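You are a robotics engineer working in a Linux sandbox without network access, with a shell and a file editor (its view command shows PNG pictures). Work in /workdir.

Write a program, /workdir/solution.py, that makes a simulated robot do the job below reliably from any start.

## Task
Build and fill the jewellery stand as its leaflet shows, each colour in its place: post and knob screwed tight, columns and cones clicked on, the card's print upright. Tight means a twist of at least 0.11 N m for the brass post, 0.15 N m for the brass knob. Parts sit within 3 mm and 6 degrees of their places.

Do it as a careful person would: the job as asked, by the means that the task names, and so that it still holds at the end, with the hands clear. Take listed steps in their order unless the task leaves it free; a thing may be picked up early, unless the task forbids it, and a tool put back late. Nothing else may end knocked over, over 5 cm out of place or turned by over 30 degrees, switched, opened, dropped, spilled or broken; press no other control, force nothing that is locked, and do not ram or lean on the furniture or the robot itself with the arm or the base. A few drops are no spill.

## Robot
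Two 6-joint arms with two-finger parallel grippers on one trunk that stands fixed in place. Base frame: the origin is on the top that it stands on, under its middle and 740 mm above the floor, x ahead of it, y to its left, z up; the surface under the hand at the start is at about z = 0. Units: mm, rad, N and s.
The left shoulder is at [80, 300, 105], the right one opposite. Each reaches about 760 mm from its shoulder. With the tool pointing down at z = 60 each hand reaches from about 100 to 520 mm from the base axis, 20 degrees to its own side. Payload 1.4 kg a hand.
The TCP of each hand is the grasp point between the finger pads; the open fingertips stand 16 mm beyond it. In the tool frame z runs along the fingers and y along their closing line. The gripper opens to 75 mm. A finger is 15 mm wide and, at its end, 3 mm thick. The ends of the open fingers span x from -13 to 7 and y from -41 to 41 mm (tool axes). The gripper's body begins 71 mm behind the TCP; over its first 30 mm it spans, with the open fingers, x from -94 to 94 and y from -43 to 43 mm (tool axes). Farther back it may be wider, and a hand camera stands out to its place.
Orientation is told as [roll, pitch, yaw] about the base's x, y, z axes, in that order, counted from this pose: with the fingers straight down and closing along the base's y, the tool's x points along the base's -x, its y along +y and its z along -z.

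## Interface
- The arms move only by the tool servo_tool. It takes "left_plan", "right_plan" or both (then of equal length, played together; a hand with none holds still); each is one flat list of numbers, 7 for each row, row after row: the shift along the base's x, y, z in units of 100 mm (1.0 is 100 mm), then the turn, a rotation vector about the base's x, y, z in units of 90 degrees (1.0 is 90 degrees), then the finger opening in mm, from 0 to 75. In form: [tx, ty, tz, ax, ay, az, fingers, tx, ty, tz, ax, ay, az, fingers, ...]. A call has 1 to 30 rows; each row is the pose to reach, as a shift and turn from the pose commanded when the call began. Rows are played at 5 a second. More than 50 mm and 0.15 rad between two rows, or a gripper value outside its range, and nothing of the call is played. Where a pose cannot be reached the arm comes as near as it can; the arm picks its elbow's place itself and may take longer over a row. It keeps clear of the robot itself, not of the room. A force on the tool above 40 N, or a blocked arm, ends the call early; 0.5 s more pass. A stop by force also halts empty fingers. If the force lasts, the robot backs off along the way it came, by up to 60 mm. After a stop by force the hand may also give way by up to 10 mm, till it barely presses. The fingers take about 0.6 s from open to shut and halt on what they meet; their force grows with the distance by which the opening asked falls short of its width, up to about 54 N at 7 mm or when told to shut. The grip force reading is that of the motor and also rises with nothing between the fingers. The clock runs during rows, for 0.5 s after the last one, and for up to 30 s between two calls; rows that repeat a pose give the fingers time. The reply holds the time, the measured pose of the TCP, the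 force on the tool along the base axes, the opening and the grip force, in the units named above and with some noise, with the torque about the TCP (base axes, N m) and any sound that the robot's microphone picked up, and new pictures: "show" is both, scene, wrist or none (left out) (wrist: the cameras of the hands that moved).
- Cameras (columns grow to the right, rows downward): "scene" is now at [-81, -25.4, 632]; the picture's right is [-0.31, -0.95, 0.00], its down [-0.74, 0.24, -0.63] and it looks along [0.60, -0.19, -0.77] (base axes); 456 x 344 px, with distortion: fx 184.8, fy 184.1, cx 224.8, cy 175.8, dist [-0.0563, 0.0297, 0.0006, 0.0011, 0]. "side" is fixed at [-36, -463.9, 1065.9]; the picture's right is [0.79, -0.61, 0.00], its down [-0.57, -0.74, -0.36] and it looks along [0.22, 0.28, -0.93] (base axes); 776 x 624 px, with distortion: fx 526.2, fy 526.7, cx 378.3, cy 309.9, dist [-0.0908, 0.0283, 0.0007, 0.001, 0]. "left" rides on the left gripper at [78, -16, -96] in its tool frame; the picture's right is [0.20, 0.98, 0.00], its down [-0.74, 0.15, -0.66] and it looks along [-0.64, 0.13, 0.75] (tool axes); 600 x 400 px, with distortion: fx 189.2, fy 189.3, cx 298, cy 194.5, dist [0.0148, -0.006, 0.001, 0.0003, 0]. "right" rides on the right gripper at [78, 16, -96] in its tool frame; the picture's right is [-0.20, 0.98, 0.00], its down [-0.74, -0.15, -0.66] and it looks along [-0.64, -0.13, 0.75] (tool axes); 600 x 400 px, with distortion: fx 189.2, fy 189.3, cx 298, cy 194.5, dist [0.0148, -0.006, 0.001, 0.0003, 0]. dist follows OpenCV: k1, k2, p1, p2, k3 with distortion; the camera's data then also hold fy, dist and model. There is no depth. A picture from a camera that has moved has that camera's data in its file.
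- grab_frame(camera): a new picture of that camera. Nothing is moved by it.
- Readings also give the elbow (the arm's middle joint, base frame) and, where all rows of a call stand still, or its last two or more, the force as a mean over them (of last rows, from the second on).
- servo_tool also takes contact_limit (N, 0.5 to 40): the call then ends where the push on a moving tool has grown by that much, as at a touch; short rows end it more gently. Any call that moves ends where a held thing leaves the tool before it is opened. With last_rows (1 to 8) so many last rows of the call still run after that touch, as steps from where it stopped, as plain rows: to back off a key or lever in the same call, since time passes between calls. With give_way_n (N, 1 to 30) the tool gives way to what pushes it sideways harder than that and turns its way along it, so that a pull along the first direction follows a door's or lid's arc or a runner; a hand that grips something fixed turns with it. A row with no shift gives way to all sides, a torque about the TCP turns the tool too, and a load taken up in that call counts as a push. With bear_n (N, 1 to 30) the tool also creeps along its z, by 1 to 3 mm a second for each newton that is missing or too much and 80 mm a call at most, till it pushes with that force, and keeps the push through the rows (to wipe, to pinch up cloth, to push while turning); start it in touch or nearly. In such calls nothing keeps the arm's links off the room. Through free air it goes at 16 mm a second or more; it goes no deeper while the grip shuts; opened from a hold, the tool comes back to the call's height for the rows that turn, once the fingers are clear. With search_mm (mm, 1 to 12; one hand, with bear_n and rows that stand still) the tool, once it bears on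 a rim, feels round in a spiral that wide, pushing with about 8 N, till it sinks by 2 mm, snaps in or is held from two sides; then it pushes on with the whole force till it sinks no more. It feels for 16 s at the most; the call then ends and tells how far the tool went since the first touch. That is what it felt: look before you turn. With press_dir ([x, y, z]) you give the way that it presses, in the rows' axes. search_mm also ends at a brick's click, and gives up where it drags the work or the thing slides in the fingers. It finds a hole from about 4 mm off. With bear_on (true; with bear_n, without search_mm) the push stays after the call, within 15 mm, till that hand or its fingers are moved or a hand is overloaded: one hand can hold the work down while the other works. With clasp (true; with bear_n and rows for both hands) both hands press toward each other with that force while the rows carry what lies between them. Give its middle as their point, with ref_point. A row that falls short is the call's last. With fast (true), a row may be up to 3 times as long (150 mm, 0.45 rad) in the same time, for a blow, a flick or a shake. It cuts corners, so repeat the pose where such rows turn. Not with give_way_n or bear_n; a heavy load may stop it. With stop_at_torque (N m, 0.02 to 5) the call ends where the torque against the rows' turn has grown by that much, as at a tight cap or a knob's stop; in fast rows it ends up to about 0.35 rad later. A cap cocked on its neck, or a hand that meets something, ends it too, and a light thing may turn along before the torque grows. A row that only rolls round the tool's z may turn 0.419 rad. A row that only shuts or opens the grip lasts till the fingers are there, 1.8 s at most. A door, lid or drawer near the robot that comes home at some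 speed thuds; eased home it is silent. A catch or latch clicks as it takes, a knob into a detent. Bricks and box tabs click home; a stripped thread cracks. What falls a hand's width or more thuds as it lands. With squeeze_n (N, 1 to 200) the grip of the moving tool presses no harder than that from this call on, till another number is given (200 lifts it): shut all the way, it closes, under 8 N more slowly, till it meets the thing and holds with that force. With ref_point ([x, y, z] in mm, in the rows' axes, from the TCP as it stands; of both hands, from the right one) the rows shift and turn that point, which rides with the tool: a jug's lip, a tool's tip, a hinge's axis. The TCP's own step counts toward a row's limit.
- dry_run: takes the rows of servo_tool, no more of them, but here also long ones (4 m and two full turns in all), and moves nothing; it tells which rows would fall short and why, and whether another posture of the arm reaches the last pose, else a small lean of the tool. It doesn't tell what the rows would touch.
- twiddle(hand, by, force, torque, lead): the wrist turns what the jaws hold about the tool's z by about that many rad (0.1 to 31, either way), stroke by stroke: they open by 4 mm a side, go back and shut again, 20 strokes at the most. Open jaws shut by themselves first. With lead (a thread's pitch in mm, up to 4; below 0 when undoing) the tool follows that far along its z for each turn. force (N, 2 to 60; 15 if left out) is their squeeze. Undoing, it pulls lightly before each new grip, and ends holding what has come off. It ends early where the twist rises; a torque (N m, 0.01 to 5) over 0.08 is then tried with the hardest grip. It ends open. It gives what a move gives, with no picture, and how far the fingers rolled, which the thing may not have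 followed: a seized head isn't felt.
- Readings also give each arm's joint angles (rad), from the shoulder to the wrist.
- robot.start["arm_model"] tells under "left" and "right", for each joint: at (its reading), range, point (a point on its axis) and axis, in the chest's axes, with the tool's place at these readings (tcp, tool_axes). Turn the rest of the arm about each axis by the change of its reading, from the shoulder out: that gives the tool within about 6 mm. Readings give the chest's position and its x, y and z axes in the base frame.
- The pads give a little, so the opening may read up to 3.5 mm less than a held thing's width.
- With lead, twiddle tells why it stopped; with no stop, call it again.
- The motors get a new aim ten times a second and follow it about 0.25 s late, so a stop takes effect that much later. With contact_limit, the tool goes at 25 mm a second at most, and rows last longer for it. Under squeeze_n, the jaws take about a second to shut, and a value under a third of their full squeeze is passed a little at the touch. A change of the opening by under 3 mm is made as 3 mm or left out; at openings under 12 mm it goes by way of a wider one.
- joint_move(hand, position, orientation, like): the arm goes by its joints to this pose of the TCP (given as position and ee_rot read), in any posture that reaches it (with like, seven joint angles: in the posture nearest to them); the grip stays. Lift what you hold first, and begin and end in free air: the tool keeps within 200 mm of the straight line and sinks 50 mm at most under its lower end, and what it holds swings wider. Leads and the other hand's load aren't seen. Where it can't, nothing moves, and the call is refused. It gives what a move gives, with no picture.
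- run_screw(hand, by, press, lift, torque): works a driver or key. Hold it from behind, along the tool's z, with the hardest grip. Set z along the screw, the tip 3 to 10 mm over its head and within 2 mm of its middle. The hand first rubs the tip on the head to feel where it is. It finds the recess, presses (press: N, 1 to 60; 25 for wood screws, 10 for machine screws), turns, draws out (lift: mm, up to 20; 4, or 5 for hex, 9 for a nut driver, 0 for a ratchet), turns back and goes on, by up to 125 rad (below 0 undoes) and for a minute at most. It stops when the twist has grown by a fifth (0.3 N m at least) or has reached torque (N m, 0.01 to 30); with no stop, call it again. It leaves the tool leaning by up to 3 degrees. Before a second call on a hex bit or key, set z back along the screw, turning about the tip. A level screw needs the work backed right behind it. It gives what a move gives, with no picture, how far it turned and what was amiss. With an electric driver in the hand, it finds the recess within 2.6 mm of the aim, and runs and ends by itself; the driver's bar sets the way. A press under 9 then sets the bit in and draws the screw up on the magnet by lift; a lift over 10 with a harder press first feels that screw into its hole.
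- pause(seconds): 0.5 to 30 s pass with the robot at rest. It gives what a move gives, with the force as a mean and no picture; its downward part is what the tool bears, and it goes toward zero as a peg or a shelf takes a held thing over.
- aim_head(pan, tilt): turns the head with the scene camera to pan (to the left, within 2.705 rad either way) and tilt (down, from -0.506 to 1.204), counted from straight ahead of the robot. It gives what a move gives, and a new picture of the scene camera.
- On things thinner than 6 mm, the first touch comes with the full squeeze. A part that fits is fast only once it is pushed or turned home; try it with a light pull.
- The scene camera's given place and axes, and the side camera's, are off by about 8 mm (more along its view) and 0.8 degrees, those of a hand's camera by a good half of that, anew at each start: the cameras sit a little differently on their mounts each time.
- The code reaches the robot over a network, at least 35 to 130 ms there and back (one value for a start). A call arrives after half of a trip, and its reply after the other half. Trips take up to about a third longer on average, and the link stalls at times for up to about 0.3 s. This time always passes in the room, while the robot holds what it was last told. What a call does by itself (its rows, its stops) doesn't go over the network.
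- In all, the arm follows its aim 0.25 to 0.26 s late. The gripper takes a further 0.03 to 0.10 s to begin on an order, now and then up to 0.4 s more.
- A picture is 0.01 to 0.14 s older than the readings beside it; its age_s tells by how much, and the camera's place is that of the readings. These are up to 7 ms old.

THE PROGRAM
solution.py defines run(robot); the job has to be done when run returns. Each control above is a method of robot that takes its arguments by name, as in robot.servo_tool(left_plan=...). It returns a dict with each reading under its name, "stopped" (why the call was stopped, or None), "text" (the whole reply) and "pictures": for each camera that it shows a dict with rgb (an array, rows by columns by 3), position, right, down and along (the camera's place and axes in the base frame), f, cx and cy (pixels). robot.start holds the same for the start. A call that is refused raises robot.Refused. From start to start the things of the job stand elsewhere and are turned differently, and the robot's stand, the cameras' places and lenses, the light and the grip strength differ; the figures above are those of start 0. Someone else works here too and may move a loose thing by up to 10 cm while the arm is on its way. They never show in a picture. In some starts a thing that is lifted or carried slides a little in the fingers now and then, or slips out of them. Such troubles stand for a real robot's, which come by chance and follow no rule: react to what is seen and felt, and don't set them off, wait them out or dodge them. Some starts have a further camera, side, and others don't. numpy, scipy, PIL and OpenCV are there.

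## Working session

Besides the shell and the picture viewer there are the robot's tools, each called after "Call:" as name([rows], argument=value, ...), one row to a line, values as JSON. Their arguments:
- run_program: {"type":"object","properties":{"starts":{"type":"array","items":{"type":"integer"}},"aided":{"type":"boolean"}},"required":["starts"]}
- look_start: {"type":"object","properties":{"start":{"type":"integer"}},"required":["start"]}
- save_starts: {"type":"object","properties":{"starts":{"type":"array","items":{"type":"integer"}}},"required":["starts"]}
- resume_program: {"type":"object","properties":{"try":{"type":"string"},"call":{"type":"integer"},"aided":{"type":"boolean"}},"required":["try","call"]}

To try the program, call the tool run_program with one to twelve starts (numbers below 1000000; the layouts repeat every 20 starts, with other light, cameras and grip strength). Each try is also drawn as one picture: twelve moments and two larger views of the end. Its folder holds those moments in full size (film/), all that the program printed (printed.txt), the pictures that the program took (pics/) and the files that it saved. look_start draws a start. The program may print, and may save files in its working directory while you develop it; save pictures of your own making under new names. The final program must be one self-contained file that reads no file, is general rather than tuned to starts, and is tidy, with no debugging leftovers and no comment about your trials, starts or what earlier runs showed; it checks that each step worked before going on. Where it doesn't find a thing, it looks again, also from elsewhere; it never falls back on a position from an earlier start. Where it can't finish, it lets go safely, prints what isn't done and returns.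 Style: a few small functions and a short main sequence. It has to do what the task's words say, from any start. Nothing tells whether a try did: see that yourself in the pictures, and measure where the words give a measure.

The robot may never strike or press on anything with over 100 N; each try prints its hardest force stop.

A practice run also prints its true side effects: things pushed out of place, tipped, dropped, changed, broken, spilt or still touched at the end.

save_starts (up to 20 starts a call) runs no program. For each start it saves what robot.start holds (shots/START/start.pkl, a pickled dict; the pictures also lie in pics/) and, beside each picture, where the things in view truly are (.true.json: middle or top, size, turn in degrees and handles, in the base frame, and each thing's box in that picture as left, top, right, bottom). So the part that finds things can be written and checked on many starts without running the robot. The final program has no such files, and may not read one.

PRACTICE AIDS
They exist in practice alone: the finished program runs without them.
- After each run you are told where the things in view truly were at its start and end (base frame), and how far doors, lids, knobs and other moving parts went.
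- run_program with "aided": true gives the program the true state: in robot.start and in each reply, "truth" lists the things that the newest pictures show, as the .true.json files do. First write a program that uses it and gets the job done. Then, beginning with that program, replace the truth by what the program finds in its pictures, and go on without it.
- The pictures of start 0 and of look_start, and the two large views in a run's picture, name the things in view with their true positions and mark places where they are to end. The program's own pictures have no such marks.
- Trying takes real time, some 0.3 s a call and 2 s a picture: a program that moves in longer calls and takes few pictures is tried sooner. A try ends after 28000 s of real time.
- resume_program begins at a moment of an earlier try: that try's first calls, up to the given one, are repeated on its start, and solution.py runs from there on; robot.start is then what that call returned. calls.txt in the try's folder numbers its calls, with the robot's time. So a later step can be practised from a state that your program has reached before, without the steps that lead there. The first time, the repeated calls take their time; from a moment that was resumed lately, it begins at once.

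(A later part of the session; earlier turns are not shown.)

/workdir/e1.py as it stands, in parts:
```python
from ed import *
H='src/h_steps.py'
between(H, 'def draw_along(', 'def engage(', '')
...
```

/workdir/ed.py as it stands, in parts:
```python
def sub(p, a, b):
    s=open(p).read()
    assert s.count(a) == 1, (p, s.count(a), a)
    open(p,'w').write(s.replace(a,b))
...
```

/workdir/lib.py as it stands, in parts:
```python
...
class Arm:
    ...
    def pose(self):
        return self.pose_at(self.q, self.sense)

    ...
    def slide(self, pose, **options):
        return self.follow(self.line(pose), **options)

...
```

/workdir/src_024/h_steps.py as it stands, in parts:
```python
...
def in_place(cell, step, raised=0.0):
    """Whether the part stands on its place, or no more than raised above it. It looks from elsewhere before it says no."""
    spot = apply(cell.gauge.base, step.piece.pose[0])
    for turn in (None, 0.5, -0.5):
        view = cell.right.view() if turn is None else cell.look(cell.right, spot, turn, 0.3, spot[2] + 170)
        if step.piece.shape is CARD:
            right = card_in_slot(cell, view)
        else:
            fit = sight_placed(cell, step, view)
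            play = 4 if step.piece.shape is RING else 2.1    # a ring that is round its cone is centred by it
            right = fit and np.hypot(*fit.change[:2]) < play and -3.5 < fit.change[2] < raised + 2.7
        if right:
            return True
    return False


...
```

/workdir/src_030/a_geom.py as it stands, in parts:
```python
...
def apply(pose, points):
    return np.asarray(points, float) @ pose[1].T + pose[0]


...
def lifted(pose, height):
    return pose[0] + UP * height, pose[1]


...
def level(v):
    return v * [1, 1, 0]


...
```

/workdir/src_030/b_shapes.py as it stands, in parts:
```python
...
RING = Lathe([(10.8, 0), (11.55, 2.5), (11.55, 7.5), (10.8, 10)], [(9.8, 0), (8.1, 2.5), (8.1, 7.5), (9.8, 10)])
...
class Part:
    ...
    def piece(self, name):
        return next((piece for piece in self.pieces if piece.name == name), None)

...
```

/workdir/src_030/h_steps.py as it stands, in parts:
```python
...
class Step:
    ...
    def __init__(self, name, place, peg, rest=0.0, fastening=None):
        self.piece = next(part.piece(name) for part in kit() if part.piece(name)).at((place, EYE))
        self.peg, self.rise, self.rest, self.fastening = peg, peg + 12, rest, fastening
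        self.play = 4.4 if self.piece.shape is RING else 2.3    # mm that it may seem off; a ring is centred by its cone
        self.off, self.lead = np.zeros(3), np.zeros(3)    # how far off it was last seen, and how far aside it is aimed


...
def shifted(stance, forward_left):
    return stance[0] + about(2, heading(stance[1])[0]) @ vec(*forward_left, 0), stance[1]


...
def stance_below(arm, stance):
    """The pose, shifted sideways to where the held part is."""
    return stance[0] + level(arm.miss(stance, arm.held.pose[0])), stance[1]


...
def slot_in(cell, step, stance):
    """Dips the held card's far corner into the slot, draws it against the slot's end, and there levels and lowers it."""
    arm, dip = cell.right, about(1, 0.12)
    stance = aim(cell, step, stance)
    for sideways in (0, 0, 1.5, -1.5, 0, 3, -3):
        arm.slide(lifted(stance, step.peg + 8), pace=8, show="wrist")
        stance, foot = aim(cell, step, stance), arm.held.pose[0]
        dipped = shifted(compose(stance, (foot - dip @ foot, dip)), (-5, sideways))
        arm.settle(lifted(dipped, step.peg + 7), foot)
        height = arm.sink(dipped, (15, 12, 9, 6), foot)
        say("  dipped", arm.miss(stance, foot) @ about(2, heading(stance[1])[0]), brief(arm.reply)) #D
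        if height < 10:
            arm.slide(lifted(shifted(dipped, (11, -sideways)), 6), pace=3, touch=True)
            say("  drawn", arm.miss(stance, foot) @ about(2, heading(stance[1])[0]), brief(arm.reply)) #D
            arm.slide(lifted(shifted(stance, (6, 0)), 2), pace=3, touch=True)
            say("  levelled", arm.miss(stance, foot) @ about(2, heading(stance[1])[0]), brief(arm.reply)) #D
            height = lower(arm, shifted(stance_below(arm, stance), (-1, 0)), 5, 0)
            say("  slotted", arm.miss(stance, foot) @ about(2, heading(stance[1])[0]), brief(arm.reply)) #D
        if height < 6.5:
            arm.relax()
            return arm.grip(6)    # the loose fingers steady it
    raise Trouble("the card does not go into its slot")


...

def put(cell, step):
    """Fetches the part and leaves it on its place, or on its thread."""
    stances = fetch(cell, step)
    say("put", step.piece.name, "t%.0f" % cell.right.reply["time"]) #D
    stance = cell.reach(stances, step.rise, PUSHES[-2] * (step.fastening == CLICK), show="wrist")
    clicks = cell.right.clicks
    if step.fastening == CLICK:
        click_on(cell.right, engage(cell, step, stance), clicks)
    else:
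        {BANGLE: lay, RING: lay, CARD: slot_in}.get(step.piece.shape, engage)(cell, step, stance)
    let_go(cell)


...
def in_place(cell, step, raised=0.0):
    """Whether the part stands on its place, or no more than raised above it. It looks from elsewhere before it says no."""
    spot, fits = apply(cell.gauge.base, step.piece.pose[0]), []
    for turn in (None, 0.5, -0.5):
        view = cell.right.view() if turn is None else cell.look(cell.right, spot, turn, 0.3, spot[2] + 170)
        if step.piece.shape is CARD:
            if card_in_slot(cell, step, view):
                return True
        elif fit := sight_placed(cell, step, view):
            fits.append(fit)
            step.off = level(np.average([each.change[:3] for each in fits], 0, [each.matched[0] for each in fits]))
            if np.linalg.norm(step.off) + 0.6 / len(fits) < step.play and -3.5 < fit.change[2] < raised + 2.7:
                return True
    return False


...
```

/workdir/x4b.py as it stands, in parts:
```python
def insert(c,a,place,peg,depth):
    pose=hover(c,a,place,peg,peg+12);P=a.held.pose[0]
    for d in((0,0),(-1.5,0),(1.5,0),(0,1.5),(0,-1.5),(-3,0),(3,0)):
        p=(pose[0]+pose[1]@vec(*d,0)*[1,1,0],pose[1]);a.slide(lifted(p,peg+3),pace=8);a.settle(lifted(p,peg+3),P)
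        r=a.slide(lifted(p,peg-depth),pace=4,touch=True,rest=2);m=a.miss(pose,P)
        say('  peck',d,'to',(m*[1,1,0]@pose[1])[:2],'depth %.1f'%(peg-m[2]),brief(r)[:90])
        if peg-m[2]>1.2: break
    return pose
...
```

```bash
cd /workdir && cat src/f_cell.py src/e_plan.py
```

```text
# ---------------------------------------------------------------- the workplace

TABLE = (vec(0, -800), vec(660, 360))
LOOKOUTS = [vec(x, y, 0) for y in (-630, -460, -280, -100, 60, 220) for x in (170, 340, 510)]
# Looks for calibration, as turn, lean and height of the camera.
ROUND_THE_BASE = [(0, 0.3, 300), (-0.9, 0.15, 250), (-1.4, 0.35, 230), (0, 0, 240), (1.4, 0.35, 230), (0.8, 0.15, 250)]
ROUND_THE_BANGLES = [(0, 0.3, 320), (-0.9, 0.3, 260), (0.9, 0.3, 260), (0, 0.15, 220)]


def surroundings():
    """The robot's own parts, and what lies beyond the table's sides."""
    things = [Thing("mast", Lathe([(45, 0), (45, 50), (25, 50), (25, 600)]), "black")]
    for foot in FEET.values():
        things += [Thing("plate", Block(72, 200, 0, 4), None, foot), Thing("shoulder", Lathe([(42, 0), (42, 130)]), "black", foot)]
    return things + [Thing("room", Block(900, 100, 0, 600), None, (400, y, 0)) for y in (495, -930)]


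class Cell:
    """What is known of the table: the base with what is built on it, the loose parts and the fixtures."""

    def __init__(self, robot):
        self.robot, self.left, self.right = robot, Arm(robot, "left"), Arm(robot, "right")
        self.built, self.loose, self.fixtures = bare_base(), kit(), surroundings()
        self.gauge, self.arm = Gauge([self.right, self.left]), self.left
        self.hover = 0.0    # the height from which the working hand has come down

    def things(self, without=None):
        stand = [piece.carried(self.gauge.base) for piece in self.built] if self.gauge.base else []
        return stand + [thing for part in self.loose if part is not without for thing in part.things()] + self.fixtures

    def part_at(self, piece):
        """The loose part that was last seen about the place of this piece of the stand, if any."""
        spot = apply(self.gauge.base, piece.pose[0])
        return next((part for part in self.loose if part.piece(piece.name) and part.pose
                     and np.linalg.norm(level(part.pose[0] - spot)) < 15), None)

    def take(self, part, piece):
        part.pieces.remove(piece)
        if not part.pieces:
            self.loose.remove(part)

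    def give_back(self, arm, dropped=False):
        """Counts the part that an arm held as loose again: where it stands, or about where it has fallen."""
        thing = arm.held.carried(arm.pose)
        dropped = dropped or bool(thing.tilt > 0.15)
        part = Part(thing.at(ORIGIN), pose=(level(thing.middle) if dropped else thing.pose[0], about(2, yaw_of(thing.pose[1]))))
        part.origin, part.dropped, part.found, arm.held = arm.origin, dropped, not dropped, None
        self.loose.insert(0, part)
        return part

    # ------------------------------------------------------------ moving

    def arm_for(self, spot):
        return self.left if spot[1] > 0 and np.linalg.norm(spot - self.right.foot) > 450 else self.right

    def use(self, arm):
        """Makes this arm the working one. The other, whose stops have reset both aims, goes out of its way."""
        if arm is not self.arm:
            self.park()
            arm.note(self.arm.reply)
            arm.forget_aim()
        self.arm = arm

    def park(self):
        yaw = 0.2 if self.arm is self.left else -1.0
        self.reach([(self.arm.foot + about(2, yaw) @ vec(260, 0, 215), hand_axes(yaw, 0.5))])

    def way_to(self, stance, rise, force):
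        """The corners of a way to rise above a tool pose, and what speaks against it; 100 rules it out.

        There has to be room to go down from there and to press with this force, if possible with some to spare.
        """
        arm = self.arm
        near = [thing.top for part in self.loose for thing in part.things()
                if min(np.linalg.norm(thing.pose[0] - pose[0]) for pose in (stance, arm.pose)) < 280]
        for ceiling in (max(near, default=0) + 12, 185):
            corners, lack = route(arm, over(stance, rise), self.things(), ceiling)
            for spare in (6, 0) if lack < 100 else ():
                inward = stance[0] - spare * unit(level(stance[0] - arm.foot)), stance[1]
                beyond = list(arm.joints_for(stacked([over(inward, rise), inward])))
                beyond += [arm.straining(beyond[-1], arm.held.pose[0], force)] if force else []
                if arm.can_go(corners, beyond):
                    return corners, max(lack, 0) + 3 * (6 - spare)
        return None, 100

    def reach(self, stances, rise=0.0, force=0.0, **options):
        """Travels to rise above the first of these tool poses that is open to the robot, and returns that pose."""
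        ways, self.hover = [], 0.0
        for stance in itertools.islice(stances, 300):
            ways.append((stance, *self.way_to(stance, rise, force)))
            if ways[-1][2] < 8 or sum(way[2] < 100 for way in ways) > 25:
                break
        stance, corners, cost = min(ways, key=lambda way: way[2] // 4, default=(None, None, 100))
        if cost >= 100:
            raise Trouble("the arm finds no way")
        say("  reach", [w[0] is stance for w in ways].index(True), "lack %.0f" % cost, stance[0], "yaw %.2f lean %.2f" % heading(stance[1]), "top %.0f" % forward(np.array(corners))[0][:, 2].max()) #D
        self.arm.follow(corners, **options)
        self.arm.stance, self.hover = stance, stance[0][2] + rise
        return stance

    def withdraw(self, **options):
        """Lifts the hand back to the height from which it came down, straight if it can."""
        arm, top = self.arm, over(self.arm.pose, max(self.hover - self.arm.pose[0][2], 0))
        straight = leeway(arm.joints_for(top)) > 0
        arm.follow(arm.line(top) if straight else [raised(arm, arm.pose, self.hover)], pace=10, **options)

    def look(self, arm, spot, turn=0.0, lean=0.15, height=280.0):
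        self.use(arm)
        self.reach(viewpoints(arm, spot, self.things(), turn, lean, height), show="wrist")
        return arm.view()

    # ------------------------------------------------------------ the base

    def guess_base(self):
        """Finds the base roughly with the head's camera, and returns that view."""
        for pan in (-0.3, -0.7, 0.1):
            view = View(self.robot.aim_head(pan=pan, tilt=0.95)["pictures"]["scene"])
            poses = scan(view, self.built[0], *TABLE, np.radians(np.arange(-138, -41, 6))) + [self.gauge.base]
            fits = [locate(view, self.built, pose, spread(45, 45, 1e-3, 1e-5, 1e-5, 0.1)) for pose in poses if pose]
            best = max(fits, key=lambda fit: fit.matched.sum(), default=None)
            if best and best.share > 0.4:
                say("  guess", best.pose[0], best.matched.sum(), best.open.sum()) #D
                self.gauge.guess_base(best.pose)
                return view
        raise Trouble("the base is not in sight")

    def find_leaflet(self, view):
        leaflet = Thing("leaflet", LEAFLET, "light", (0, 0, 137), about(2, -np.pi / 2) @ about(0, np.pi / 3))
        poses = scan(view, leaflet, vec(450, -500), vec(800, 100), np.radians([-9, -6, -3, 0, 3, 6, 9]), 2)
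        fits = [Fit(view, [leaflet.at(ORIGIN)], pose, spread(10, 10, 3, 0.01, 0.02, 0.05)) for pose in poses]
        self.fixtures += [leaflet.at(fit.pose) for fit in fits if fit.share > 0.6][:1]

    def sight_base(self, view, others=()):
        """The base's pose as the view shows it, judged by the pieces that have no play."""
        firm = [piece for piece in self.built if piece.shape not in (DISH, KNOB, BANGLE, RING, CARD)]
        cover = [piece.carried(self.gauge.base) for piece in self.built if piece not in firm]
        return self.gauge.measure(view, firm, cover + list(others))

    def check_base(self):
        """Makes sure of the base's place, and finds it anew if it has been moved."""
        for turn in (0, 0.7, -0.7):
            if self.sight_base(self.look(self.right, self.gauge.base[0], turn, 0.3, 320)):
                return
            self.park()
            self.guess_base()
        raise Trouble("the base is not in sight")

    # ------------------------------------------------------------ the loose parts

    def survey(self):
        """Calibrates the right arm on the base and the left one on the bangles, and finds the loose parts."""
        for arm in (self.right, self.left):
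            arm.follow([raised(arm, arm.pose, 200)])
        self.find_leaflet(self.guess_base())
        unseen = Thing("unseen parts", Block(640, 1160, 0, 90), None, (360, -200, 0))
        self.fixtures.append(unseen)
        try:
            views = [self.look(self.right, self.gauge.base[0], *angle) for angle in ROUND_THE_BASE]
            views += [self.look(self.right, vec(x, y, 0), height=320)
                      for x, y in ((170, -430), (300, -630), (480, -480), (320, 20))]
        finally:
            self.fixtures.remove(unseen)
        self.right.fit_mount(views)
        if sum(bool(self.sight_base(view)) for view in views[:len(ROUND_THE_BASE)]) < 4:
            raise Trouble("the right arm could not be calibrated")
        self.search(views)
        bangles = [part for part in self.loose if part.found and part.pieces[0].shape is BANGLE]
        views = [self.look(self.left, vec(320, 50, 0), *angle) for angle in ROUND_THE_BANGLES]
        views += [self.look(self.left, vec(x, y, 0), height=300) for x, y in ((180, 120), (450, 180))]
        self.left.fit_mount(views)
        for view, part in itertools.product(views, bangles):
            self.gauge.measure(view, part.pieces, self.things(part), part.pose)
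        self.search(views)

    def standing(self, view, part):
        """Fits of a part that stands on the table, at the places where the view seems to show it."""
        first = part.pieces[0]
        yaws = np.radians(np.arange(0, 360, 10)) if isinstance(first.shape, Block) else np.zeros(1)
        for (position, R), turn in itertools.product(scan(view, first, *TABLE, yaws[:18]), yaws[::18]):
            yield Fit(view, part.pieces, (position, about(2, turn) @ R), spread(4, 4, 1, 0.004, 0.004, 0.08), self.things(part))

    def tumbled(self, view, part):
        """Fits of a part where it was before, and where it may stand, lie or lean on the table or on the base."""
        piece, others, base = part.pieces[0], self.things(part), self.gauge.base[0][:2]
        slab, steady = self.built[0].carried(self.gauge.base), [0] + TILTS.get(piece.shape, [])
        for pose in filter(None, (part.origin, part.pose)):
            fit = locate(view, [piece], pose, piece.at(pose).doubt(4, 1.5, 0.03 * piece.at(pose).fallen + 0.004, 0.08), others)
            fit.weight = 1 if min(abs(piece.at(pose).tilt - tilt) for tilt in steady) < 0.15 else 0.85
            yield fit
        for tilt, floor in itertools.product(steady + ASLANT.get(piece.shape, []), (0, TOP)):
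            corners = (base - [110, 165], base + [110, 165]) if floor else TABLE
            yaws = np.linspace(0, 2 * np.pi, max(12, int(piece.shape.height / 3)) if 0 < tilt < 3 else 1, endpoint=False)
            for pose in scan(view, piece.resting(tilt, floor), *corners, yaws, 3):
                for slack in (0.03, 0.01) if tilt in steady else (0.2, 0.08):
                    fit = Fit(view, [piece], pose, piece.at(pose).doubt(4, 1.5, slack * bool(tilt) + 0.004, 0.15), others)
                    pose = lifted(fit.pose, floor - piece.at(fit.pose).bottom)
                fit.weight = 1 if tilt in steady else 0.85
                if not floor or slab.distance(level(piece.at(pose).middle) + UP * TOP) < 3:
                    yield fit

    def credible(self, view, part, fit):
        """Whether a fit shows enough of a part, at a place where there is room for it and it was not sought in vain."""
        thing, others = part.pieces[0].at(fit.pose), self.things(part)
        if fit.share < 0.55 or sum(np.linalg.norm(fit.pose[0] - phantom) < 20 for phantom in part.phantoms) > 1:
            return False
        if (np.clip(thing.middle[:2], *TABLE) != thing.middle[:2]).any():
            return False
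        room = min(other.distance(level(thing.middle) + UP * (thing.bottom + 4)) for other in others if other.tint)
        return room > (1 if part.dropped else min(thing.shape.radius, 35) - 8) and share_in_view(view, thing, others) > 0.4

    def evidence(self, views, part, fit):
        """What speaks for a fit. A part that was dropped has to fit all the views."""
        if not part.dropped:
            return fit.evidence
        doubt = part.pieces[0].at(fit.pose).doubt(2, 1, 0.03, 0.06)
        return fit.weight * sum(Fit(view, part.pieces, fit.pose, doubt, self.things(part)).evidence for view in views)

    def search(self, views, parts=None):
        """Looks in these views for these parts, or for all whose place is unknown."""
        for view in views:
            view.pose = view.arm.camera_at(view)
            keep("search", view, things=self.things()) #D
        for part in parts or [part for part in self.loose if not part.found]:
            sightings = self.tumbled if part.dropped else self.standing
            fits = [fit for view in views for fit in sightings(view, part) if self.credible(view, part, fit)]
            scores = [self.evidence(views, part, fit) for fit in fits]
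            for view in views:
                view.maps.clear()
            part.found = max(scores, default=0) > 0.5 * np.sqrt(part.pieces[0].shape.radius * part.pieces[0].shape.height)
            if part.found:
                part.pose = fits[np.argmax(scores)].pose
                say("  found", part.pieces[0].name, part.pose[0], [(round(e), round(f.share, 2), round(np.degrees(part.pieces[0].at(f.pose).tilt)), round(np.linalg.norm(f.pose[0] - part.pose[0]))) for e, f in sorted(zip(scores, fits), key=lambda f: -f[0])[:6]]) #D

    def sight(self, view, part, doubt, upward):
        """Corrects a part's pose, known within so many mm sideways and upward, from a view; tells whether it was there."""
        if part.pinned:
            return True
        thing = part.things()[0]
        tilt, turn = (0.04, 0.08) if thing.fallen else (0.004, doubt / 200)
        fit = locate(view, part.pieces, part.pose, thing.doubt(doubt, upward, tilt, turn), self.things(part))
        if doubt < 10 or fit.share < 0.4: say("  sight", part.pieces[0].name, fit.matched, fit.open, fit.change * SC) #D
        if doubt < 10 or fit.share < 0.4: keep("sight", view, pieces=part.pieces, pose=part.pose, doubt=doubt, others=self.things(part)) #D
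        if fit.share < 0.4:
            part.lose()
        else:
            part.pose = fit.pose
        return part.found

    def review(self, view):
        """Brings the loose parts up to date from a view."""
        for part in self.loose:
            if part.found and np.linalg.norm(part.pose[0] - view.pose[0]) < 430:
                if share_in_view(view, part.things()[0], self.things(part)) > 0.6:
                    self.sight(view, part, 10, 1.5)
        if not all(part.found for part in self.loose):
            self.search([view])

    def confirm(self, part, name):
        """Looks at a part where it was seen, from two sides if it was dropped; tells whether it is there."""
        spot = part.piece(name).carried(part.pose).middle
        arm, foot = self.arm_for(spot), part.piece(name).carried(part.pose).pose[0]
        if part.dropped:
            height = 160 + part.pieces[0].shape.height
            self.search([self.look(arm, spot, turn, height=height) for turn in (0.7, -0.7)], [part])
            part.phantoms += [part.pose[0]] * (not part.found)
        else:
            self.review(self.look(arm, foot, 0.8 * (len(part.phantoms) % 2)))
        return part.found and np.linalg.norm(part.piece(name).carried(part.pose).middle - spot) < 25

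    def find(self, name):
        """A loose part with a piece of this name, just seen by the arm that is to take it."""
        parts = [part for part in self.loose if part.piece(name)]
        parts = [part for part in parts if part.dropped] or parts
        last = next((part.pose for part in parts if part.pose), self.arm.pose)[0]
        spots = [level(part.origin[0]) for part in parts if part.dropped and part.origin] + [level(last)]
        spots += sorted(LOOKOUTS, key=lambda spot: np.linalg.norm(spot - last))
        for turn, lookout in itertools.product((0, 0.8), spots):
            if not any(part.found for part in parts):
                self.review(self.look(self.arm_for(lookout), lookout, turn))
            for _ in range(3):
                part = next((part for part in parts if part.found), None)
                if part and self.confirm(part, name):
                    return part
        for part in parts:
            part.phantoms.clear()
            part.dropped = len(part.pieces) == 1
        raise Trouble(f"the {name} is not to be found")


# ---------------------------------------------------------------- ways through the air

def clearance(poses, balls, things, floor=0.0):
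    """For each pose, the least gap between the balls that it carries and the things or the table; 40 at most."""
    centres = poses[0][:, None] + balls[:, :3] @ poses[1].transpose(0, 2, 1)
    radii = np.broadcast_to(balls[:, 3], centres.shape[:2])
    gaps = np.minimum(centres[..., 2] - radii - floor, 40)
    for thing in things:
        size = np.hypot(thing.shape.radius, thing.shape.height / 2) + 40 + radii
        near = ((centres - thing.middle) ** 2).sum(-1) < size ** 2
        if near.any():
            gaps[near] = np.minimum(gaps[near], thing.distance(centres[near]) - radii[near])
    return gaps.min(1)


def raised(arm, pose, height):
    """Readings for the pose lifted to a height; it leans out and draws in as much as that takes."""
    out, radius = unit(level(pose[0] - arm.foot)), np.linalg.norm(level(pose[0] - arm.foot))
    options = sorted(itertools.product(np.arange(0, 1.2, 0.07), np.linspace(0, 1, 6)), key=sum)
    poses = [(arm.foot + out * max(radius + pull * (260 - radius), 190) + UP * max(pose[0][2], height),
              rot(-tilt * np.cross(UP, out)) @ pose[1]) for tilt, pull in options]
    q = arm.joints_for(stacked(poses))
    return q[np.argmax(np.minimum(leeway(q), 0.06))]


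def route(arm, goal, things, ceiling):
    """The corners of a low way to the goal that passes over the ceiling, and how much room it lacks among the things."""
    balls = np.vstack([arm.balls(), arm.held.balls]) if arm.held else arm.balls()
    best = None, np.inf
    for height in ceiling + balls[:, 2].max() + np.arange(0, 250, 40):
        corners = [raised(arm, pose, height) for pose in (arm.pose, goal) if pose[0][2] < height]
        corners = [arm.q] + corners + [arm.joints_for(goal)]
        if np.isnan(corners).any():
            continue
        poses = arm.pose_at(np.array([arm.q] + spaced(corners, 8)))
        gaps = clearance(poses, balls, things)
        gone = np.r_[0, np.cumsum(np.linalg.norm(np.diff(poses[0], axis=0), axis=1))]
        wanted = np.minimum(np.minimum(gaps[0] + 0.15 * gone, gaps[-1] + 0.15 * (gone[-1] - gone)), 25)
        lack = (wanted - gaps).max() + 1000 * (gaps.min() < 0.3 * min(gaps[0], gaps[-1]) - 2)
        if lack < best[1] - 2:
            best = corners[1:], lack
        if lack < 2:
            break
    return best


def viewpoints(arm, target, things, turn, lean, height):
    """Free tool poses with the target in view of the camera, those most like the one described first.

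    Those that look at it across the arm's own shoulder come late.
    """
    changes = np.array(list(itertools.product(np.arange(-4, 5) * 0.3, np.arange(-4, 5) * 0.13, np.arange(-3, 4) * 25)))
    yaws, leans, heights = (changes + [turn + np.arctan2(*(target - arm.foot)[1::-1]), lean, height]).T
    back = (heights - target[2]) * np.tan(np.minimum(leans, 0.9) + 0.33)
    R, eyes = hand_axes(yaws, leans), np.c_[target[0] - back * np.cos(yaws), target[1] - back * np.sin(yaws), heights]
    passing = target + (eyes - target) * np.minimum(150 / heights, 1)[:, None]
    costs = ((changes / [0.6, 0.2, 50]) ** 2).sum(1) + np.maximum(75 - np.linalg.norm(level(passing - arm.foot), axis=1), 0) / 2
    costs[leeway(arm.joints_for((eyes - R @ arm.mount[0], R))) < 0.06] = 100
    balls = np.vstack([arm.balls(), arm.held.balls]) if arm.held else arm.balls()
    poses = ranked(list(zip(eyes - R @ arm.mount[0], R)), costs)
    return (pose for pose in poses if clearance(stacked([pose]), balls, things)[0] > 25)


def stance_costs(arm, poses, rise, opening, things):
    """What speaks against each of these tool poses when it is come to from rise above; 100 rules it out."""
    poses = stacked(poses)
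    low, high = (arm.joints_for(over(poses, height)) for height in (0, rise))
    room = np.minimum(leeway(low), leeway(high))
    gaps = np.min([clearance(over(poses, height), arm.balls(opening), things, -100)
                   for height in np.linspace(0, rise, 4)], 0)
    failures = sum((np.linalg.norm(poses[0] - position, axis=1) < 30) & (np.linalg.norm(poses[1] - R, axis=(1, 2)) < 0.35)
                   for position, R in arm.shunned)
    return (0.5 * np.nan_to_num(low[:, 5]) ** 2 + 0.03 * np.maximum(18 - gaps, 0) ** 2 + 100 * (gaps < 1)
            + 30 * np.maximum(0.14 - room, 0) + 100 * (room < 0.04) + 4 * failures)


def ranked(poses, costs):
    return [poses[i] for i in np.argsort(costs) if costs[i] < 100]
```

```bash
cd /workdir && ls runs/031_start145 | head -20; ls runs/031_start145/film | head -30; cat an6.py | head -40; tail -3 runs/031_start145/calls.txt | cut -c1-300
```

```text
calls.txt
dbg.txt
film
film.png
moves.pkl
pics
printed.txt
solution.py
views.pkl
00_0s.png
01_36s.png
02_109s.png
03_162s.png
04_239s.png
05_378s.png
06_532s.png
07_821s.png
08_961s.png
09_1124s.png
10_1385s.png
11_1582s.png
import pickle,sys,numpy as np
np.set_printoptions(precision=1,suppress=True,linewidth=220)
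from lib import forward, friction
f=open(f'runs/{sys.argv[1]}/moves.pkl','rb'); M=[]
while True:
    try: M.append(pickle.load(f))
    except EOFError: break
name=sys.argv[2]
idx=[i for i,m in enumerate(M) if m[-1]==name]
for i in idx[-int(sys.argv[3]):]:
    side,touch,ok,start,path,way,at,aim,q,ang,bias,pace,held=M[i]
    print(i,touch,pace,'want',(path[-1]-start[1])*1e3,'way',way.astype(int),'moved',(q-start[1])*1e3,'err',(ang-path[-1])*1e3,'lag',(aim-q)*1e3,'miss',forward(ang)[0]-forward(path[-1])[0])
1018 1578.7 s servo_tool
1019 1579.0 s dry_run
1020 1581.9 s servo_tool
```

```bash
cd /workdir && cat > an8.py <<'E'
import re,numpy as np
np.set_printoptions(precision=1,suppress=True,linewidth=200)
# start: base x,y,yaw; red yellow green blue white purple; left col; right col
T={141:((306,-234,-99),[(357,-140),(357,-141),(357,-140),(324,-338),(324,-338),(323,-339)],(357,-141),(324,-338)),
143:((329,-228,-88),[(360,-127),(360,-127),(360,-128),(367,-327),(367,-326),(366,-325)],(361,-126),(368,-326)),
145:((311,-228,-74),[(318,-121),(317,-125),(317,-122),(372,-314),(372,-315),(370,-315)],(318,-122),(371,-315)),
146:((298,-234,-82),[(318,-131),(320,-131),(319,-130),(346,-329),(346,-328),(345,-329)],(319,-130),(345,-329)),
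148:((301,-236,-85),[(328,-134),(327,-133),(328,-133),(343,-332),(343,-333),(345,-332)],(327,-133),(344,-333)),
151:((334,-231,-92),[(371,-133),(372,-132),(371,-133),(366,-330),(365,-331),(366,-330)],(372,-132),(365,-332)),
152:((295,-244,-98),[(345,-151),(343,-150),(343,-150),(315,-347),(315,-348),(315,-348)],(344,-150),(315,-348)),
153:((259,-238,-81),[(278,-135),(277,-135),(279,-132),(308,-330),(308,-330),(308,-330)],(278,-133),(309,-331)),
156:((309,-233,-78),[(321,-130),(323,-129),(322,-129),(364,-323),(363,-323),(363,-323)],(323,-128),(364,-324)),
159:((286,-233,-108),[(349,-149),(352,-149),(349,-149),(290,-339),(288,-339),(289,-338)],(350,-149),(289,-339))}
num=lambda s:[float(x) for x in re.findall(r'-?\d+\.?\d*',s)]
A=[]
for s,(b,B,l,r) in T.items():
    l,r=np.array(l,float),np.array(r,float); d=(r-l); yaw=np.arctan2(d[1],d[0]); R=np.array([[np.cos(yaw),-np.sin(yaw)],[np.sin(yaw),np.cos(yaw)]])
    mid=((l+r)/2*2+(np.array(b[:2])+R@[0,35]))/3
    L=open(f'runs/031_start{s}/dbg.txt').read().split('\n')
    for k,n in enumerate('red yellow green blue white purple'.split()):
        i=max(i for i,x in enumerate(L) if x.startswith('put '+n))
        ps=np.array([num(x) for x in L[i:] if x.startswith('  placed '+n)])
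        m=np.average(ps[:,2:4],0,ps[:,0]+1e-3)
        t=R.T@(np.array(B[k])-mid)-[-100 if k<3 else 100,0]
        A.append((*m,*t)); 
        if np.hypot(*t)>1.7 or np.hypot(*m)>1.6: print(s,n,'meas',m,len(ps),'true',t,'%.1f'%np.hypot(*t))
A=np.array(A)
for j in (0,1): print(np.polyfit(A[:,j],A[:,2+j],1).round(2).tolist(), (A[:,2+j]-A[:,j]).std(), A[:,j].std(), A[:,2+j].std())
E
python3 an8.py
```

```text
143 green meas [ 0.6 -0.9] 1 true [ 1.7 -0.9] 1.9
143 purple meas [-1.3 -0.7] 1 true [-1.3 -1.8] 2.2
145 red meas [-0.9  1.5] 2 true [-1.1  0.2] 1.2
145 yellow meas [ 2.1 -0.1] 4 true [ 2.5 -1.8] 3.1
151 blue meas [-0.7  0.9] 1 true [-2.   0.8] 2.2
151 purple meas [-1.9  0.5] 4 true [-2.   0.8] 2.2
152 red meas [0.7 1.9] 3 true [0.8 1.1] 1.3
153 yellow meas [ 1.  -0.6] 1 true [ 1.4 -1.3] 1.9
153 green meas [-1.3  1. ] 2 true [-1.2  1.1] 1.7
156 red meas [ 0.5 -1.8] 3 true [ 1.5 -2.3] 2.7
159 yellow meas [-0.2  1.5] 1 true [-0.3  2. ] 2.0
[0.92, -0.13] 0.5786198433005318 0.774504093662347 0.9181711922607144
[0.9, -0.36] 0.5181021675739722 0.77955995211432 0.8706462419637238
```

```bash
cd /workdir && python3 - <<'E'
import re,glob,numpy as np,collections
num=lambda s:[float(x) for x in re.findall(r'-?\d+\.?\d*',s)]
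D=collections.defaultdict(list)
for f in glob.glob('runs/031_start*/dbg.txt')+glob.glob('runs/027_start*/dbg.txt'):
    for l in open(f):
        if l.startswith('  placed'):
            n=l.split()[1]+(' ring' if 'ring' in l else ''); a=num(l); D[n].append((np.hypot(a[2],a[3]),a[4],a[0]/max(a[1],1)))
for n,v in D.items():
    v=np.array(v); print(n,len(v),'off mean %.2f max %.2f'%(v[:,0].mean(),v[:,0].max()),'z %.1f..%.1f'%(v[:,1].min(),v[:,1].max()),'share min %.2f'%v[:,2].min())
E
python3 - <<'E'
import sys; sys.path.insert(0,'/workdir')
import os; os.chdir('/workdir')
from ed import *
p="src/h_steps.py"
sub(p, """        self.play = 4.4 if self.piece.shape is RING else 2.3    # mm that it may seem off; a ring is centred by its cone
        self.off, self.lead = np.zeros(3), np.zeros(3)    # how far off it was last seen, and how far aside it is aimed
""", """        self.play = 4.4 if self.piece.shape is RING else 2.0    # mm that it may seem off; a ring is centred by its cone
        self.offsets, self.weights = [], []    # how far aside it has been seen since it was put, and how well
        self.lead = np.zeros(3)    # how far aside it is aimed

    @property
    def off(self):
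        return np.average(self.offsets, 0, self.weights) if self.offsets else np.zeros(3)
""")
sub(p, """    spot, fits = apply(cell.gauge.base, step.piece.pose[0]), []
""", """    spot = apply(cell.gauge.base, step.piece.pose[0])
""")
sub(p, """            fits.append(fit)
            step.off = level(np.average([each.change[:3] for each in fits], 0, [each.matched[0] for each in fits]))
            if np.linalg.norm(step.off) + 0.6 / len(fits) < step.play and -3.5 < fit.change[2] < raised + 2.7:
""", """            step.offsets.append(level(fit.change[:3]))
            step.weights.append(fit.matched[0])
            if np.linalg.norm(step.off) + 0.6 / len(step.offsets) < step.play and -3.5 < fit.change[2] < raised + 2.7:
""")
sub(p, """        put(cell, step)
        if not in_place(cell, step, loose):
            step.play, step.lead = step.play + 0.1,""", """        step.offsets, step.weights = [], []
        put(cell, step)
        if not in_place(cell, step, loose):
            step.play, step.lead = step.play + 0.15,""")
sub(p, "arm.slide(lifted(shifted(stance, (6, 0)), 2), pace=3, touch=True)", "arm.slide(lifted(shifted(stance, (5, 0)), 0.5), pace=3, touch=True)")
sub(p, "shifted(stance_below(arm, stance), (-1, 0)), 5, 0)", "shifted(stance_below(arm, stance), (-1, 0)), 3, 0)")
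E
cat src/a_geom.py src/b_shapes.py
```

```text
post 200 off mean 0.32 max 0.63 z -0.1..5.0 share min 0.77
dish 20 off mean 0.83 max 1.58 z -0.7..1.6 share min 0.74
knob 280 off mean 0.38 max 0.71 z -0.3..8.0 share min 0.55
column 40 off mean 0.25 max 1.00 z -0.5..1.0 share min 0.88
red 27 off mean 1.34 max 2.52 z -0.7..-0.0 share min 0.60
blue 27 off mean 1.30 max 2.37 z -0.7..-0.0 share min 0.55
yellow 29 off mean 1.40 max 2.70 z -0.3..0.4 share min 0.44
white 45 off mean 1.78 max 4.10 z 0.0..0.4 share min 0.77
green 21 off mean 0.85 max 1.75 z -0.4..0.4 share min 0.53
purple 23 off mean 1.05 max 2.34 z -0.6..-0.0 share min 0.57
cone 60 off mean 0.28 max 1.36 z -0.6..0.7 share min 0.79
gold ring 20 off mean 1.28 max 3.11 z 0.1..0.2 share min 0.66
pink ring 20 off mean 1.74 max 2.83 z 0.1..0.3 share min 0.55
teal ring 20 off mean 1.32 max 3.10 z -0.0..0.2 share min 0.63
"""Builds and fills the jewellery stand.

The arms' readings are a few degrees off, so each arm first calibrates itself
against the marble base. Every part is then found, gripped and set down by
fitting its known outline to the pictures of the hand camera.
Lengths are in mm, angles in rad. A pose is (position, rotation matrix).
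"""
import contextlib
import functools
import itertools

import cv2
import numpy as np
from scipy.linalg import block_diag
from scipy.spatial.transform import Rotation

UP = np.array([0.0, 0.0, 1.0])
EYE = np.eye(3)
ORIGIN = (np.zeros(3), EYE)


class Trouble(Exception):
    """A step did not work."""


# ---------------------------------------------------------------- geometry

def vec(*values):
    return np.array(values, float)


def unit(v):
    return v / (np.linalg.norm(v, axis=-1, keepdims=True) + 1e-12)


def rot(rotvec):
    return cv2.Rodrigues(np.asarray(rotvec, float))[0]


def rotvec(R):
    return Rotation.from_matrix(R).as_rotvec()


def about(axis, angle):
    """Rotation matrices about coordinate axis 0, 1 or 2, for an angle or an array of them."""
    c, s = np.cos(angle), np.sin(angle)
    i, j = (axis + 1) % 3, (axis + 2) % 3
    R = np.zeros(np.shape(angle) + (3, 3))
    R[..., axis, axis] = 1
    R[..., i, i], R[..., j, j], R[..., j, i], R[..., i, j] = c, c, s, -s
    return R


def wrap(angle):
    return (angle + np.pi) % (2 * np.pi) - np.pi


def compose(a, b):
    return a[0] + a[1] @ b[0], a[1] @ b[1]


def inverse(a):
    return -a[1].T @ a[0], a[1].T


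def apply(pose, points):
    return np.asarray(points, float) @ pose[1].T + pose[0]


def nudged(pose, change):
    """The pose shifted by change[:3] and turned about its own origin by change[3:]."""
    return pose[0] + change[:3], rot(change[3:]) @ pose[1]


def difference(a, b):
    return np.r_[a[0] - b[0], rotvec(a[1] @ b[1].T)]


def slopes(function, size, step=1e-5):
    """Jacobian of a function at the zero vector of this size."""
    at_zero = function(np.zeros(size))
    return np.array([(function(e * step) - at_zero) / step for e in np.eye(size)]).T


def lifted(pose, height):
    return pose[0] + UP * height, pose[1]


def over(pose, rise):
    """From where the hand comes down to this pose, or these: straight, or from the front if it leans far back."""
    x = pose[1][..., 0]
    return pose[0] + rise * (UP - 0.5 * level(x) * (x[..., 2:] > 0.6)), pose[1]


def level(v):
    return v * [1, 1, 0]


def stacked(poses):
    return tuple(np.array(column) for column in zip(*poses))


def yaw_of(R):
    return np.arctan2(R[1, 0], R[0, 0])


def hand_axes(yaw, lean):
    """Tool axes with the camera behind the fingers as seen along yaw, the fingertips leaning forward."""
    return about(2, yaw) @ about(1, np.pi - np.asarray(lean))


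def heading(R):
    """Yaw and lean of tool axes."""
    return np.arctan2(-R[0, 1], R[1, 1]), np.arctan2(-R[2, 0], -R[2, 2])
import pickle #D
np.set_printoptions(precision=1, suppress=True, linewidth=200, legacy='1.25') #D
def say(*a): print(*a, file=open('dbg.txt', 'a')) #D
SC = vec(1, 1, 1, 1e3, 1e3, 1e3) #D
def brief(r, s='right'): return 't%.0f F%s M%s w%.1f f%.0f %s' % (r['time'], r[s+'_force'], r[s+'_moment'], r[s+'_grip_width'], r[s+'_grip_force'], ' '.join(l for l in r['text'].split('\n') if not l.startswith(('left_', 'right_', 'chest', 'head', 'time')) and 'allow a turn' not in l)[:200]) #D
def flat(x): return ('T', x.name, [k for k, v in globals().items() if v is x.shape][:1], x.tint, x.pose) if isinstance(x, Thing) else [flat(y) for y in x] if isinstance(x, list) else x #D
def keep(tag, view, **k): pickle.dump((tag, view.arm.reply['time'], {**view.picture, 'rgb': cv2.imencode('.png', view.picture['rgb'])[1]}, view.pose, cv2.imencode('.png', np.uint8(view.free))[1], {n: flat(x) for n, x in k.items()}), open('views.pkl', 'ab')) #D

# ---------------------------------------------------------------- the kit

class Lathe:
    """A round part: its profile and that of its bore, each as (radius, height) from the foot up."""

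    def __init__(self, profile, bore=()):
        self.profile, self.bore, self.step = np.array(profile, float), np.reshape(bore, (-1, 2)), 1.5
        self.radius, self.height = self.profile.max(0)
        self.walls = np.array([(*a, *b) for a, b in zip(self.profile, self.profile[1:]) if b[1] > a[1]])

    def depth(self, eye, points, grow=0.0):
        """After how many lengths the rays from the eye to the points meet the part (in its own frame); inf if never."""
        (x, y, z), (dx, dy, dz), (r0, z0, r1, z1) = eye, (points - eye + 1e-9).T[..., None], self.walls.T
        slope = (r1 - r0) / (z1 - z0)
        r, dr = r0 + grow + slope * (z - z0), slope * dz
        a, b, c = dx * dx + dy * dy - dr * dr, x * dx + y * dy - r * dr, x * x + y * y - r * r
        first, last = np.sort([(z0 - z) / dz, (z1 - z) / dz], 0)
        square = b * b - a * c
        side = np.where(square > 0, (-b - np.sqrt(np.abs(square))) / a, np.inf)
        t = np.where((a * first + 2 * b) * first + c <= 0, first, side)
        t = np.where((t >= first) & (t <= last) & (t > 0), t, np.inf).min(1)
        across = (self.bore[:, 1] - z) / dz
        through = (np.hypot(x + across * dx, y + across * dy) <= self.bore[:, 0] - grow).all(1) & bool(self.bore.size)
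        return np.where(through, np.inf, t)

    def distance(self, points):
        rho, z = np.hypot(points[..., :1], points[..., 1:2]), points[..., 2:]
        radii, levels = self.profile.T
        aside = np.maximum(rho - np.maximum(radii[1:], radii[:-1]), 0)
        return np.hypot(aside, np.maximum(np.maximum(levels[:-1] - z, z - levels[1:]), 0)).min(-1)

    def balls(self):
        """Small balls (x, y, z, radius) that stand for its surface."""
        a = np.linspace(0, 2 * np.pi, 4 * (2 + int(self.radius / 15)), endpoint=False)
        rims = np.vstack([np.linspace(wall[:2], wall[2:], 2 + int((wall[3] - wall[1]) / 14)) for wall in self.walls])
        return np.vstack([np.c_[r * np.cos(a), r * np.sin(a), z + 0 * a, 0 * a] for r, z in rims])

    def outline(self, eye, step=1.5):
        """Points of the outline seen from the eye, and their outward normals; but for a bored part's glossy underside."""
        facing, away = np.arctan2(eye[1], eye[0]), np.hypot(eye[0], eye[1])
        points, tangents = [], []
        for r, z in np.vstack([self.profile, self.bore]):
            a = facing + np.linspace(0, 2 * np.pi, max(10 if r > 5 or not self.bore.size else 40, int(2 * np.pi * r / step)), endpoint=False)
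            points.append(np.c_[r * np.cos(a), r * np.sin(a), z + 0 * a])
            tangents.append(np.c_[-np.sin(a), np.cos(a), 0 * a])
        for (r0, z0), (r1, z1) in zip(self.profile, self.profile[1:]):
            slope = (r1 - r0) / max(z1 - z0, 1e-6)
            reach, n = r0 + slope * (eye[2] - z0), int((z1 - z0) / step)
            if n and abs(reach) < away:
                z = z0 + (z1 - z0) * (np.arange(n) + 0.5) / n
                r = r0 + slope * (z - z0)
                for a in facing + np.arccos(reach / away) * vec(1, -1):
                    points.append(np.c_[r * np.cos(a), r * np.sin(a), z])
                    tangents.append(np.tile([slope * np.cos(a), slope * np.sin(a), 1], (n, 1)))
        points = np.vstack(points)
        normals = unit(np.cross(points - eye, np.vstack(tangents)))
        ahead, behind = (self.depth(eye, points + s * normals) < np.inf for s in (0.25, -0.25))
        normals[ahead] *= -1
        mirroring = bool(self.bore.size) & (np.hypot(*points.T[:2]) > max(self.radius - 3.5, 20)) & (normals[:, 2] < -0.3)
        mirroring &= (normals * points)[:, :2].sum(1) > 0
        keep = (ahead != behind) & ~mirroring
        return points[keep], normals[keep]


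class Block:
    """A box standing on its foot, with chamfers along its top and bottom."""

    def __init__(self, length, width, low, high, chamfer=0.0):
        self.half, self.low, self.height, self.chamfer = vec(length, width) / 2, low, high, chamfer
        self.radius, self.step = np.linalg.norm(self.half), max(1.5, length / 100)

    def distance(self, points):
        inside = np.clip(points, np.r_[-self.half, self.low], np.r_[self.half, self.height])
        return np.linalg.norm(points - inside, axis=-1)

    def balls(self):
        xs = np.linspace(-self.half[0], self.half[0], 7)
        return np.array(list(itertools.product(xs, [0], np.linspace(self.low, self.height, 4), [self.half[1]])))

    def depth(self, eye, points, grow=0.0):
        ray = points - eye + 1e-9
        a = (np.r_[-self.half - grow, self.low] - eye) / ray
        b = (np.r_[self.half + grow, self.height + grow] - eye) / ray
        enter, leave = np.minimum(a, b).max(1), np.maximum(a, b).min(1)
        return np.where((enter < leave) & (leave > 0), enter, np.inf)

    def outline(self, eye, step=1.5):
        c, points, normals = self.chamfer, [], []
        for axis, sign in itertools.product((0, 1), (1, -1)):
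            out, along, half = sign * EYE[axis], EYE[1 - axis], self.half[axis]
            corners = np.array([(half - c, self.low), (half, self.low + c),
                                (half, self.height - c), (half - c, self.height)])
            d, z = corners[np.argmax((corners[:, 0] - eye @ out) / (eye[2] - corners[:, 1]))]
            end = self.half[1 - axis] - 2 * c - 1
            line = d * out + z * UP + np.arange(-end, end, step)[:, None] * along
            normal = unit(np.cross(line - eye, along))
            points.append(line)
            normals.append(normal * np.sign(normal @ out)[:, None])
        for corner in itertools.product((1, -1), (1, -1)):
            z = np.arange(self.low + c + 1, self.height - c - 1, step)
            line = np.c_[np.tile(self.half * corner, (len(z), 1)), z]
            normal = unit(np.cross(line - eye, UP))
            normal *= np.sign(normal[:, :2] @ (self.half * corner))[:, None]
            free = self.depth(eye, line + 0.25 * normal) == np.inf
            points.append(line[free])
            normals.append(normal[free])
        return np.vstack(points), np.vstack(normals)


class Jaws:
    """The edges of the fingers that a hand camera sees, in the tool frame."""
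    radius, height, step = 60, 0, 1.5
    # from, to, the stretch between them that is used, outward; y counts from the pad
    EDGES = [((7.81, 1.02, 16), (7.98, 6.48, -14.87), (0.15, 0.8, 10), (0, 1, 0)),
             ((7.98, 6.48, -14.87), (8.14, 21.88, -52.25), (0.15, 0.9, 20), (0, 1, 0)),
             ((-5.19, -1.15, 10.54), (-40.49, 1.05, -28.96), (0.2, 1, 20), (0, -1, 0)),
             ((4.8, 0.8, 16), (4.8, 1, 16), (0, 1, 3), (1, 0, 1))]

    def __init__(self, opening):
        self.opening = opening

    def outline(self, eye, step=None):
        points, normals = [], []
        for (a, b, stretch, outward), mirror in itertools.product(self.EDGES, (vec(1, 1, 1), vec(1, -1, 1))):
            a, b = (mirror * (vec(0, self.opening / 2, 0) + end) for end in (a, b))
            points.append(a + np.linspace(*stretch)[:, None] * (b - a))
            normal = unit(np.cross(points[-1] - eye, b - a))
            normals.append(normal * np.sign(normal @ (mirror * outward))[:, None])
        return np.vstack(points), np.vstack(normals)


TOP = 18.0
SLAB = Block(299.6, 169.6, 2, TOP, 2)
SLOT = Block(67.5, 13.7, 0, 11.4)
BIG_PEG = Lathe([(5.7, 0), (5.7, 17.8), (4, 19.5)])
SMALL_PEG = Lathe([(3.75, 0), (3.75, 7.9)])
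STUD = Lathe([(2.95, 0), (2.95, 10.1), (2.6, 10.4)])
POST = Lathe([(10.7, 0), (10.7, 22), (7.35, 22), (7.35, 85.3), (10.55, 85.3), (10.55, 90.3), (2.65, 90.3), (2.65, 104.2)])
DISH = Lathe([(34.1, 0), (34.4, 4), (36.4, 14.2), (35.6, 15.2)], [(4.1, 0), (4.1, 2.3)])
KNOB = Lathe([(7.6, 0), (7.6, 16.8), (11.3, 16.8), (12.35, 19), (12.35, 29.6), (11.5, 30.5)])
COLUMN = Lathe([(24.7, 0), (24.7, 69), (19, 81.5)])
CONE = Lathe([(13.7, 0), (13.7, 10.5), (6.7, 10.5), (6.7, 29), (2.7, 44)])
BANGLE = Lathe([(32.9, 0), (34.2, 3), (35, 8), (34.2, 13), (32.9, 16)], [(29.6, 0), (28.4, 3), (28, 8), (28.4, 13), (29.6, 16)])
RING = Lathe([(10.8, 0), (11.55, 2.5), (11.55, 7.5), (10.8, 10)], [(9.8, 0), (8.1, 2.5), (8.1, 7.5), (9.8, 10)])
CARD, CARD_TITLE = Block(60, 3, 0, 45), 34.5    # and how high its title is printed
BOARD = Block(92, 112, 0, 7.5)
LEAFLET = Block(418, 297, 0, 3)
# The tilts at which the parts can rest after a fall, and those from which a search for a leaning part sets out.
TILTS = {POST: [1.57], DISH: [1.4, np.pi], KNOB: [1.4, np.pi], COLUMN: [1.57, np.pi], BANGLE: [1.57], CONE: [1.89], RING: [1.57]}
ASLANT = {POST: [1.3, 1.85], DISH: [0.4, 2.7], KNOB: [0.8, 2.1], COLUMN: [1.1, 2], BANGLE: [0.4], CONE: [1.2, 2.4], RING: [0.7]}

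# Places on the base, in its own frame: x to the right, y to the back.
POST_PLACE = vec(0, 40, TOP)
COLUMN_PLACES = [vec(-100, 35, TOP), vec(100, 35, TOP)]
CONE_PLACES = [vec(-110, -50, TOP), vec(-55, -50, TOP), vec(0, -50, TOP)]
CARD_PLACE = vec(95, -55, TOP)


class Thing:
    """A shape of some tint at a pose."""

    def __init__(self, name, shape, tint, position=(0, 0, 0), axes=EYE):
        self.name, self.shape, self.tint = name, shape, tint
        self.pose = (np.array(position, float), axes)

    def at(self, pose):
        return Thing(self.name, self.shape, self.tint, *pose)

    def carried(self, frame):
        """This thing, given in a frame, as it stands where that frame is given."""
        return self.at(compose(frame, self.pose))

    def outline(self, eye, step=1.5):
        points, normals = self.shape.outline(apply(inverse(self.pose), eye), step)
        return apply(self.pose, points), normals @ self.pose[1].T

    def depth(self, eye, points):
        back = inverse(self.pose)
        return self.shape.depth(apply(back, eye), apply(back, points), 1.2)

    def may_hide(self, eye, other):
        """A quick test whether the two can overlap as seen from the eye."""
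        rays = [t.middle - eye for t in (self, other)]
        sizes = [np.hypot(t.shape.radius, t.shape.height / 2) + 3 for t in (self, other)]
        wide = sum(np.arcsin(min(1, size / np.linalg.norm(ray))) for size, ray in zip(sizes, rays))
        return np.arccos(min(1, unit(rays[0]) @ unit(rays[1]))) < wide

    def distance(self, points):
        return self.shape.distance(apply(inverse(self.pose), points))

    @property
    def balls(self):
        balls = self.shape.balls()
        return np.c_[apply(self.pose, balls[:, :3]), balls[:, 3]]

    @property
    def top(self):
        return self.balls[:, 2].max()

    @property
    def bottom(self):
        return self.balls[:, 2].min()

    @property
    def middle(self):
        return apply(self.pose, UP * self.shape.height / 2)

    @property
    def tilt(self):
        return np.arccos(np.clip(self.pose[1][2, 2], -1, 1))

    @property
    def fallen(self):
        return self.tilt > 0.25

    def doubt(self, sideways, upward, tilt, turn):
        """The covariance of its pose, if its middle may be shifted and it may be turned about that by so much."""
        lever = np.eye(6)
        lever[:3, 3:] = np.cross(EYE, self.pose[0] - self.middle).T
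        return lever @ spread(sideways, sideways, upward, tilt, tilt, turn) @ lever.T

    def resting(self, tilt, floor):
        """This thing at a tilt on a floor of this height."""
        tilted = self.at((np.zeros(3), about(1, tilt)))
        return self.at(lifted(tilted.pose, floor - tilted.bottom))


class Part:
    """A loose thing, or several that stand together, and where it was last seen."""

    def __init__(self, *pieces, pose=None):
        self.pieces, self.pose, self.found = list(pieces), pose, pose is not None
        self.dropped, self.pinned, self.phantoms = False, False, []
        self.origin = None    # the pose from which it was last taken

    def piece(self, name):
        return next((piece for piece in self.pieces if piece.name == name), None)

    def things(self):
        return [piece.carried(self.pose) for piece in self.pieces] if self.pose else []

    def pin(self, pose):
        """Notes a pose that is known from what holds the part, so that its outline need not be seen."""
        self.pose, self.found, self.dropped, self.pinned = pose, True, False, True

    def lose(self):
        self.found, self.dropped, self.pinned = False, self.dropped or bool(self.origin), False
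        self.phantoms.append(self.pose[0])


def bare_base():
    """The pieces of the empty base, in its own frame."""
    pegs = [(BIG_PEG, p) for p in COLUMN_PLACES] + [(SMALL_PEG, p) for p in CONE_PLACES] + [(STUD, POST_PLACE)]
    return [Thing("slab", SLAB, "light"), Thing("slot", SLOT, "brass", CARD_PLACE)] + [
        Thing("peg", shape, "brass", place) for shape, place in pegs]


def kit():
    """The loose parts, the more telling ones first."""
    holder = Part(Thing("holder", BOARD, "wood"), Thing("post", POST, "brass", (0, 31, 8)),
                  Thing("card", CARD, "light", (0, -35, 8)))
    things = [Thing("column", COLUMN, "black")] * 2 + [Thing("dish", DISH, "mint")] + [Thing("cone", CONE, "black")] * 3
    things += [Thing(tint + " bangle", BANGLE, tint) for tint in ("red", "blue", "yellow", "green", "purple")]
    things += [Thing("white bangle", BANGLE, "light"), Thing("knob", KNOB, "brass"), Thing("gold ring", RING, "brass"),
               Thing("pink ring", RING, "pink"), Thing("teal ring", RING, "teal")]
    return [holder] + [Part(thing) for thing in things]
```

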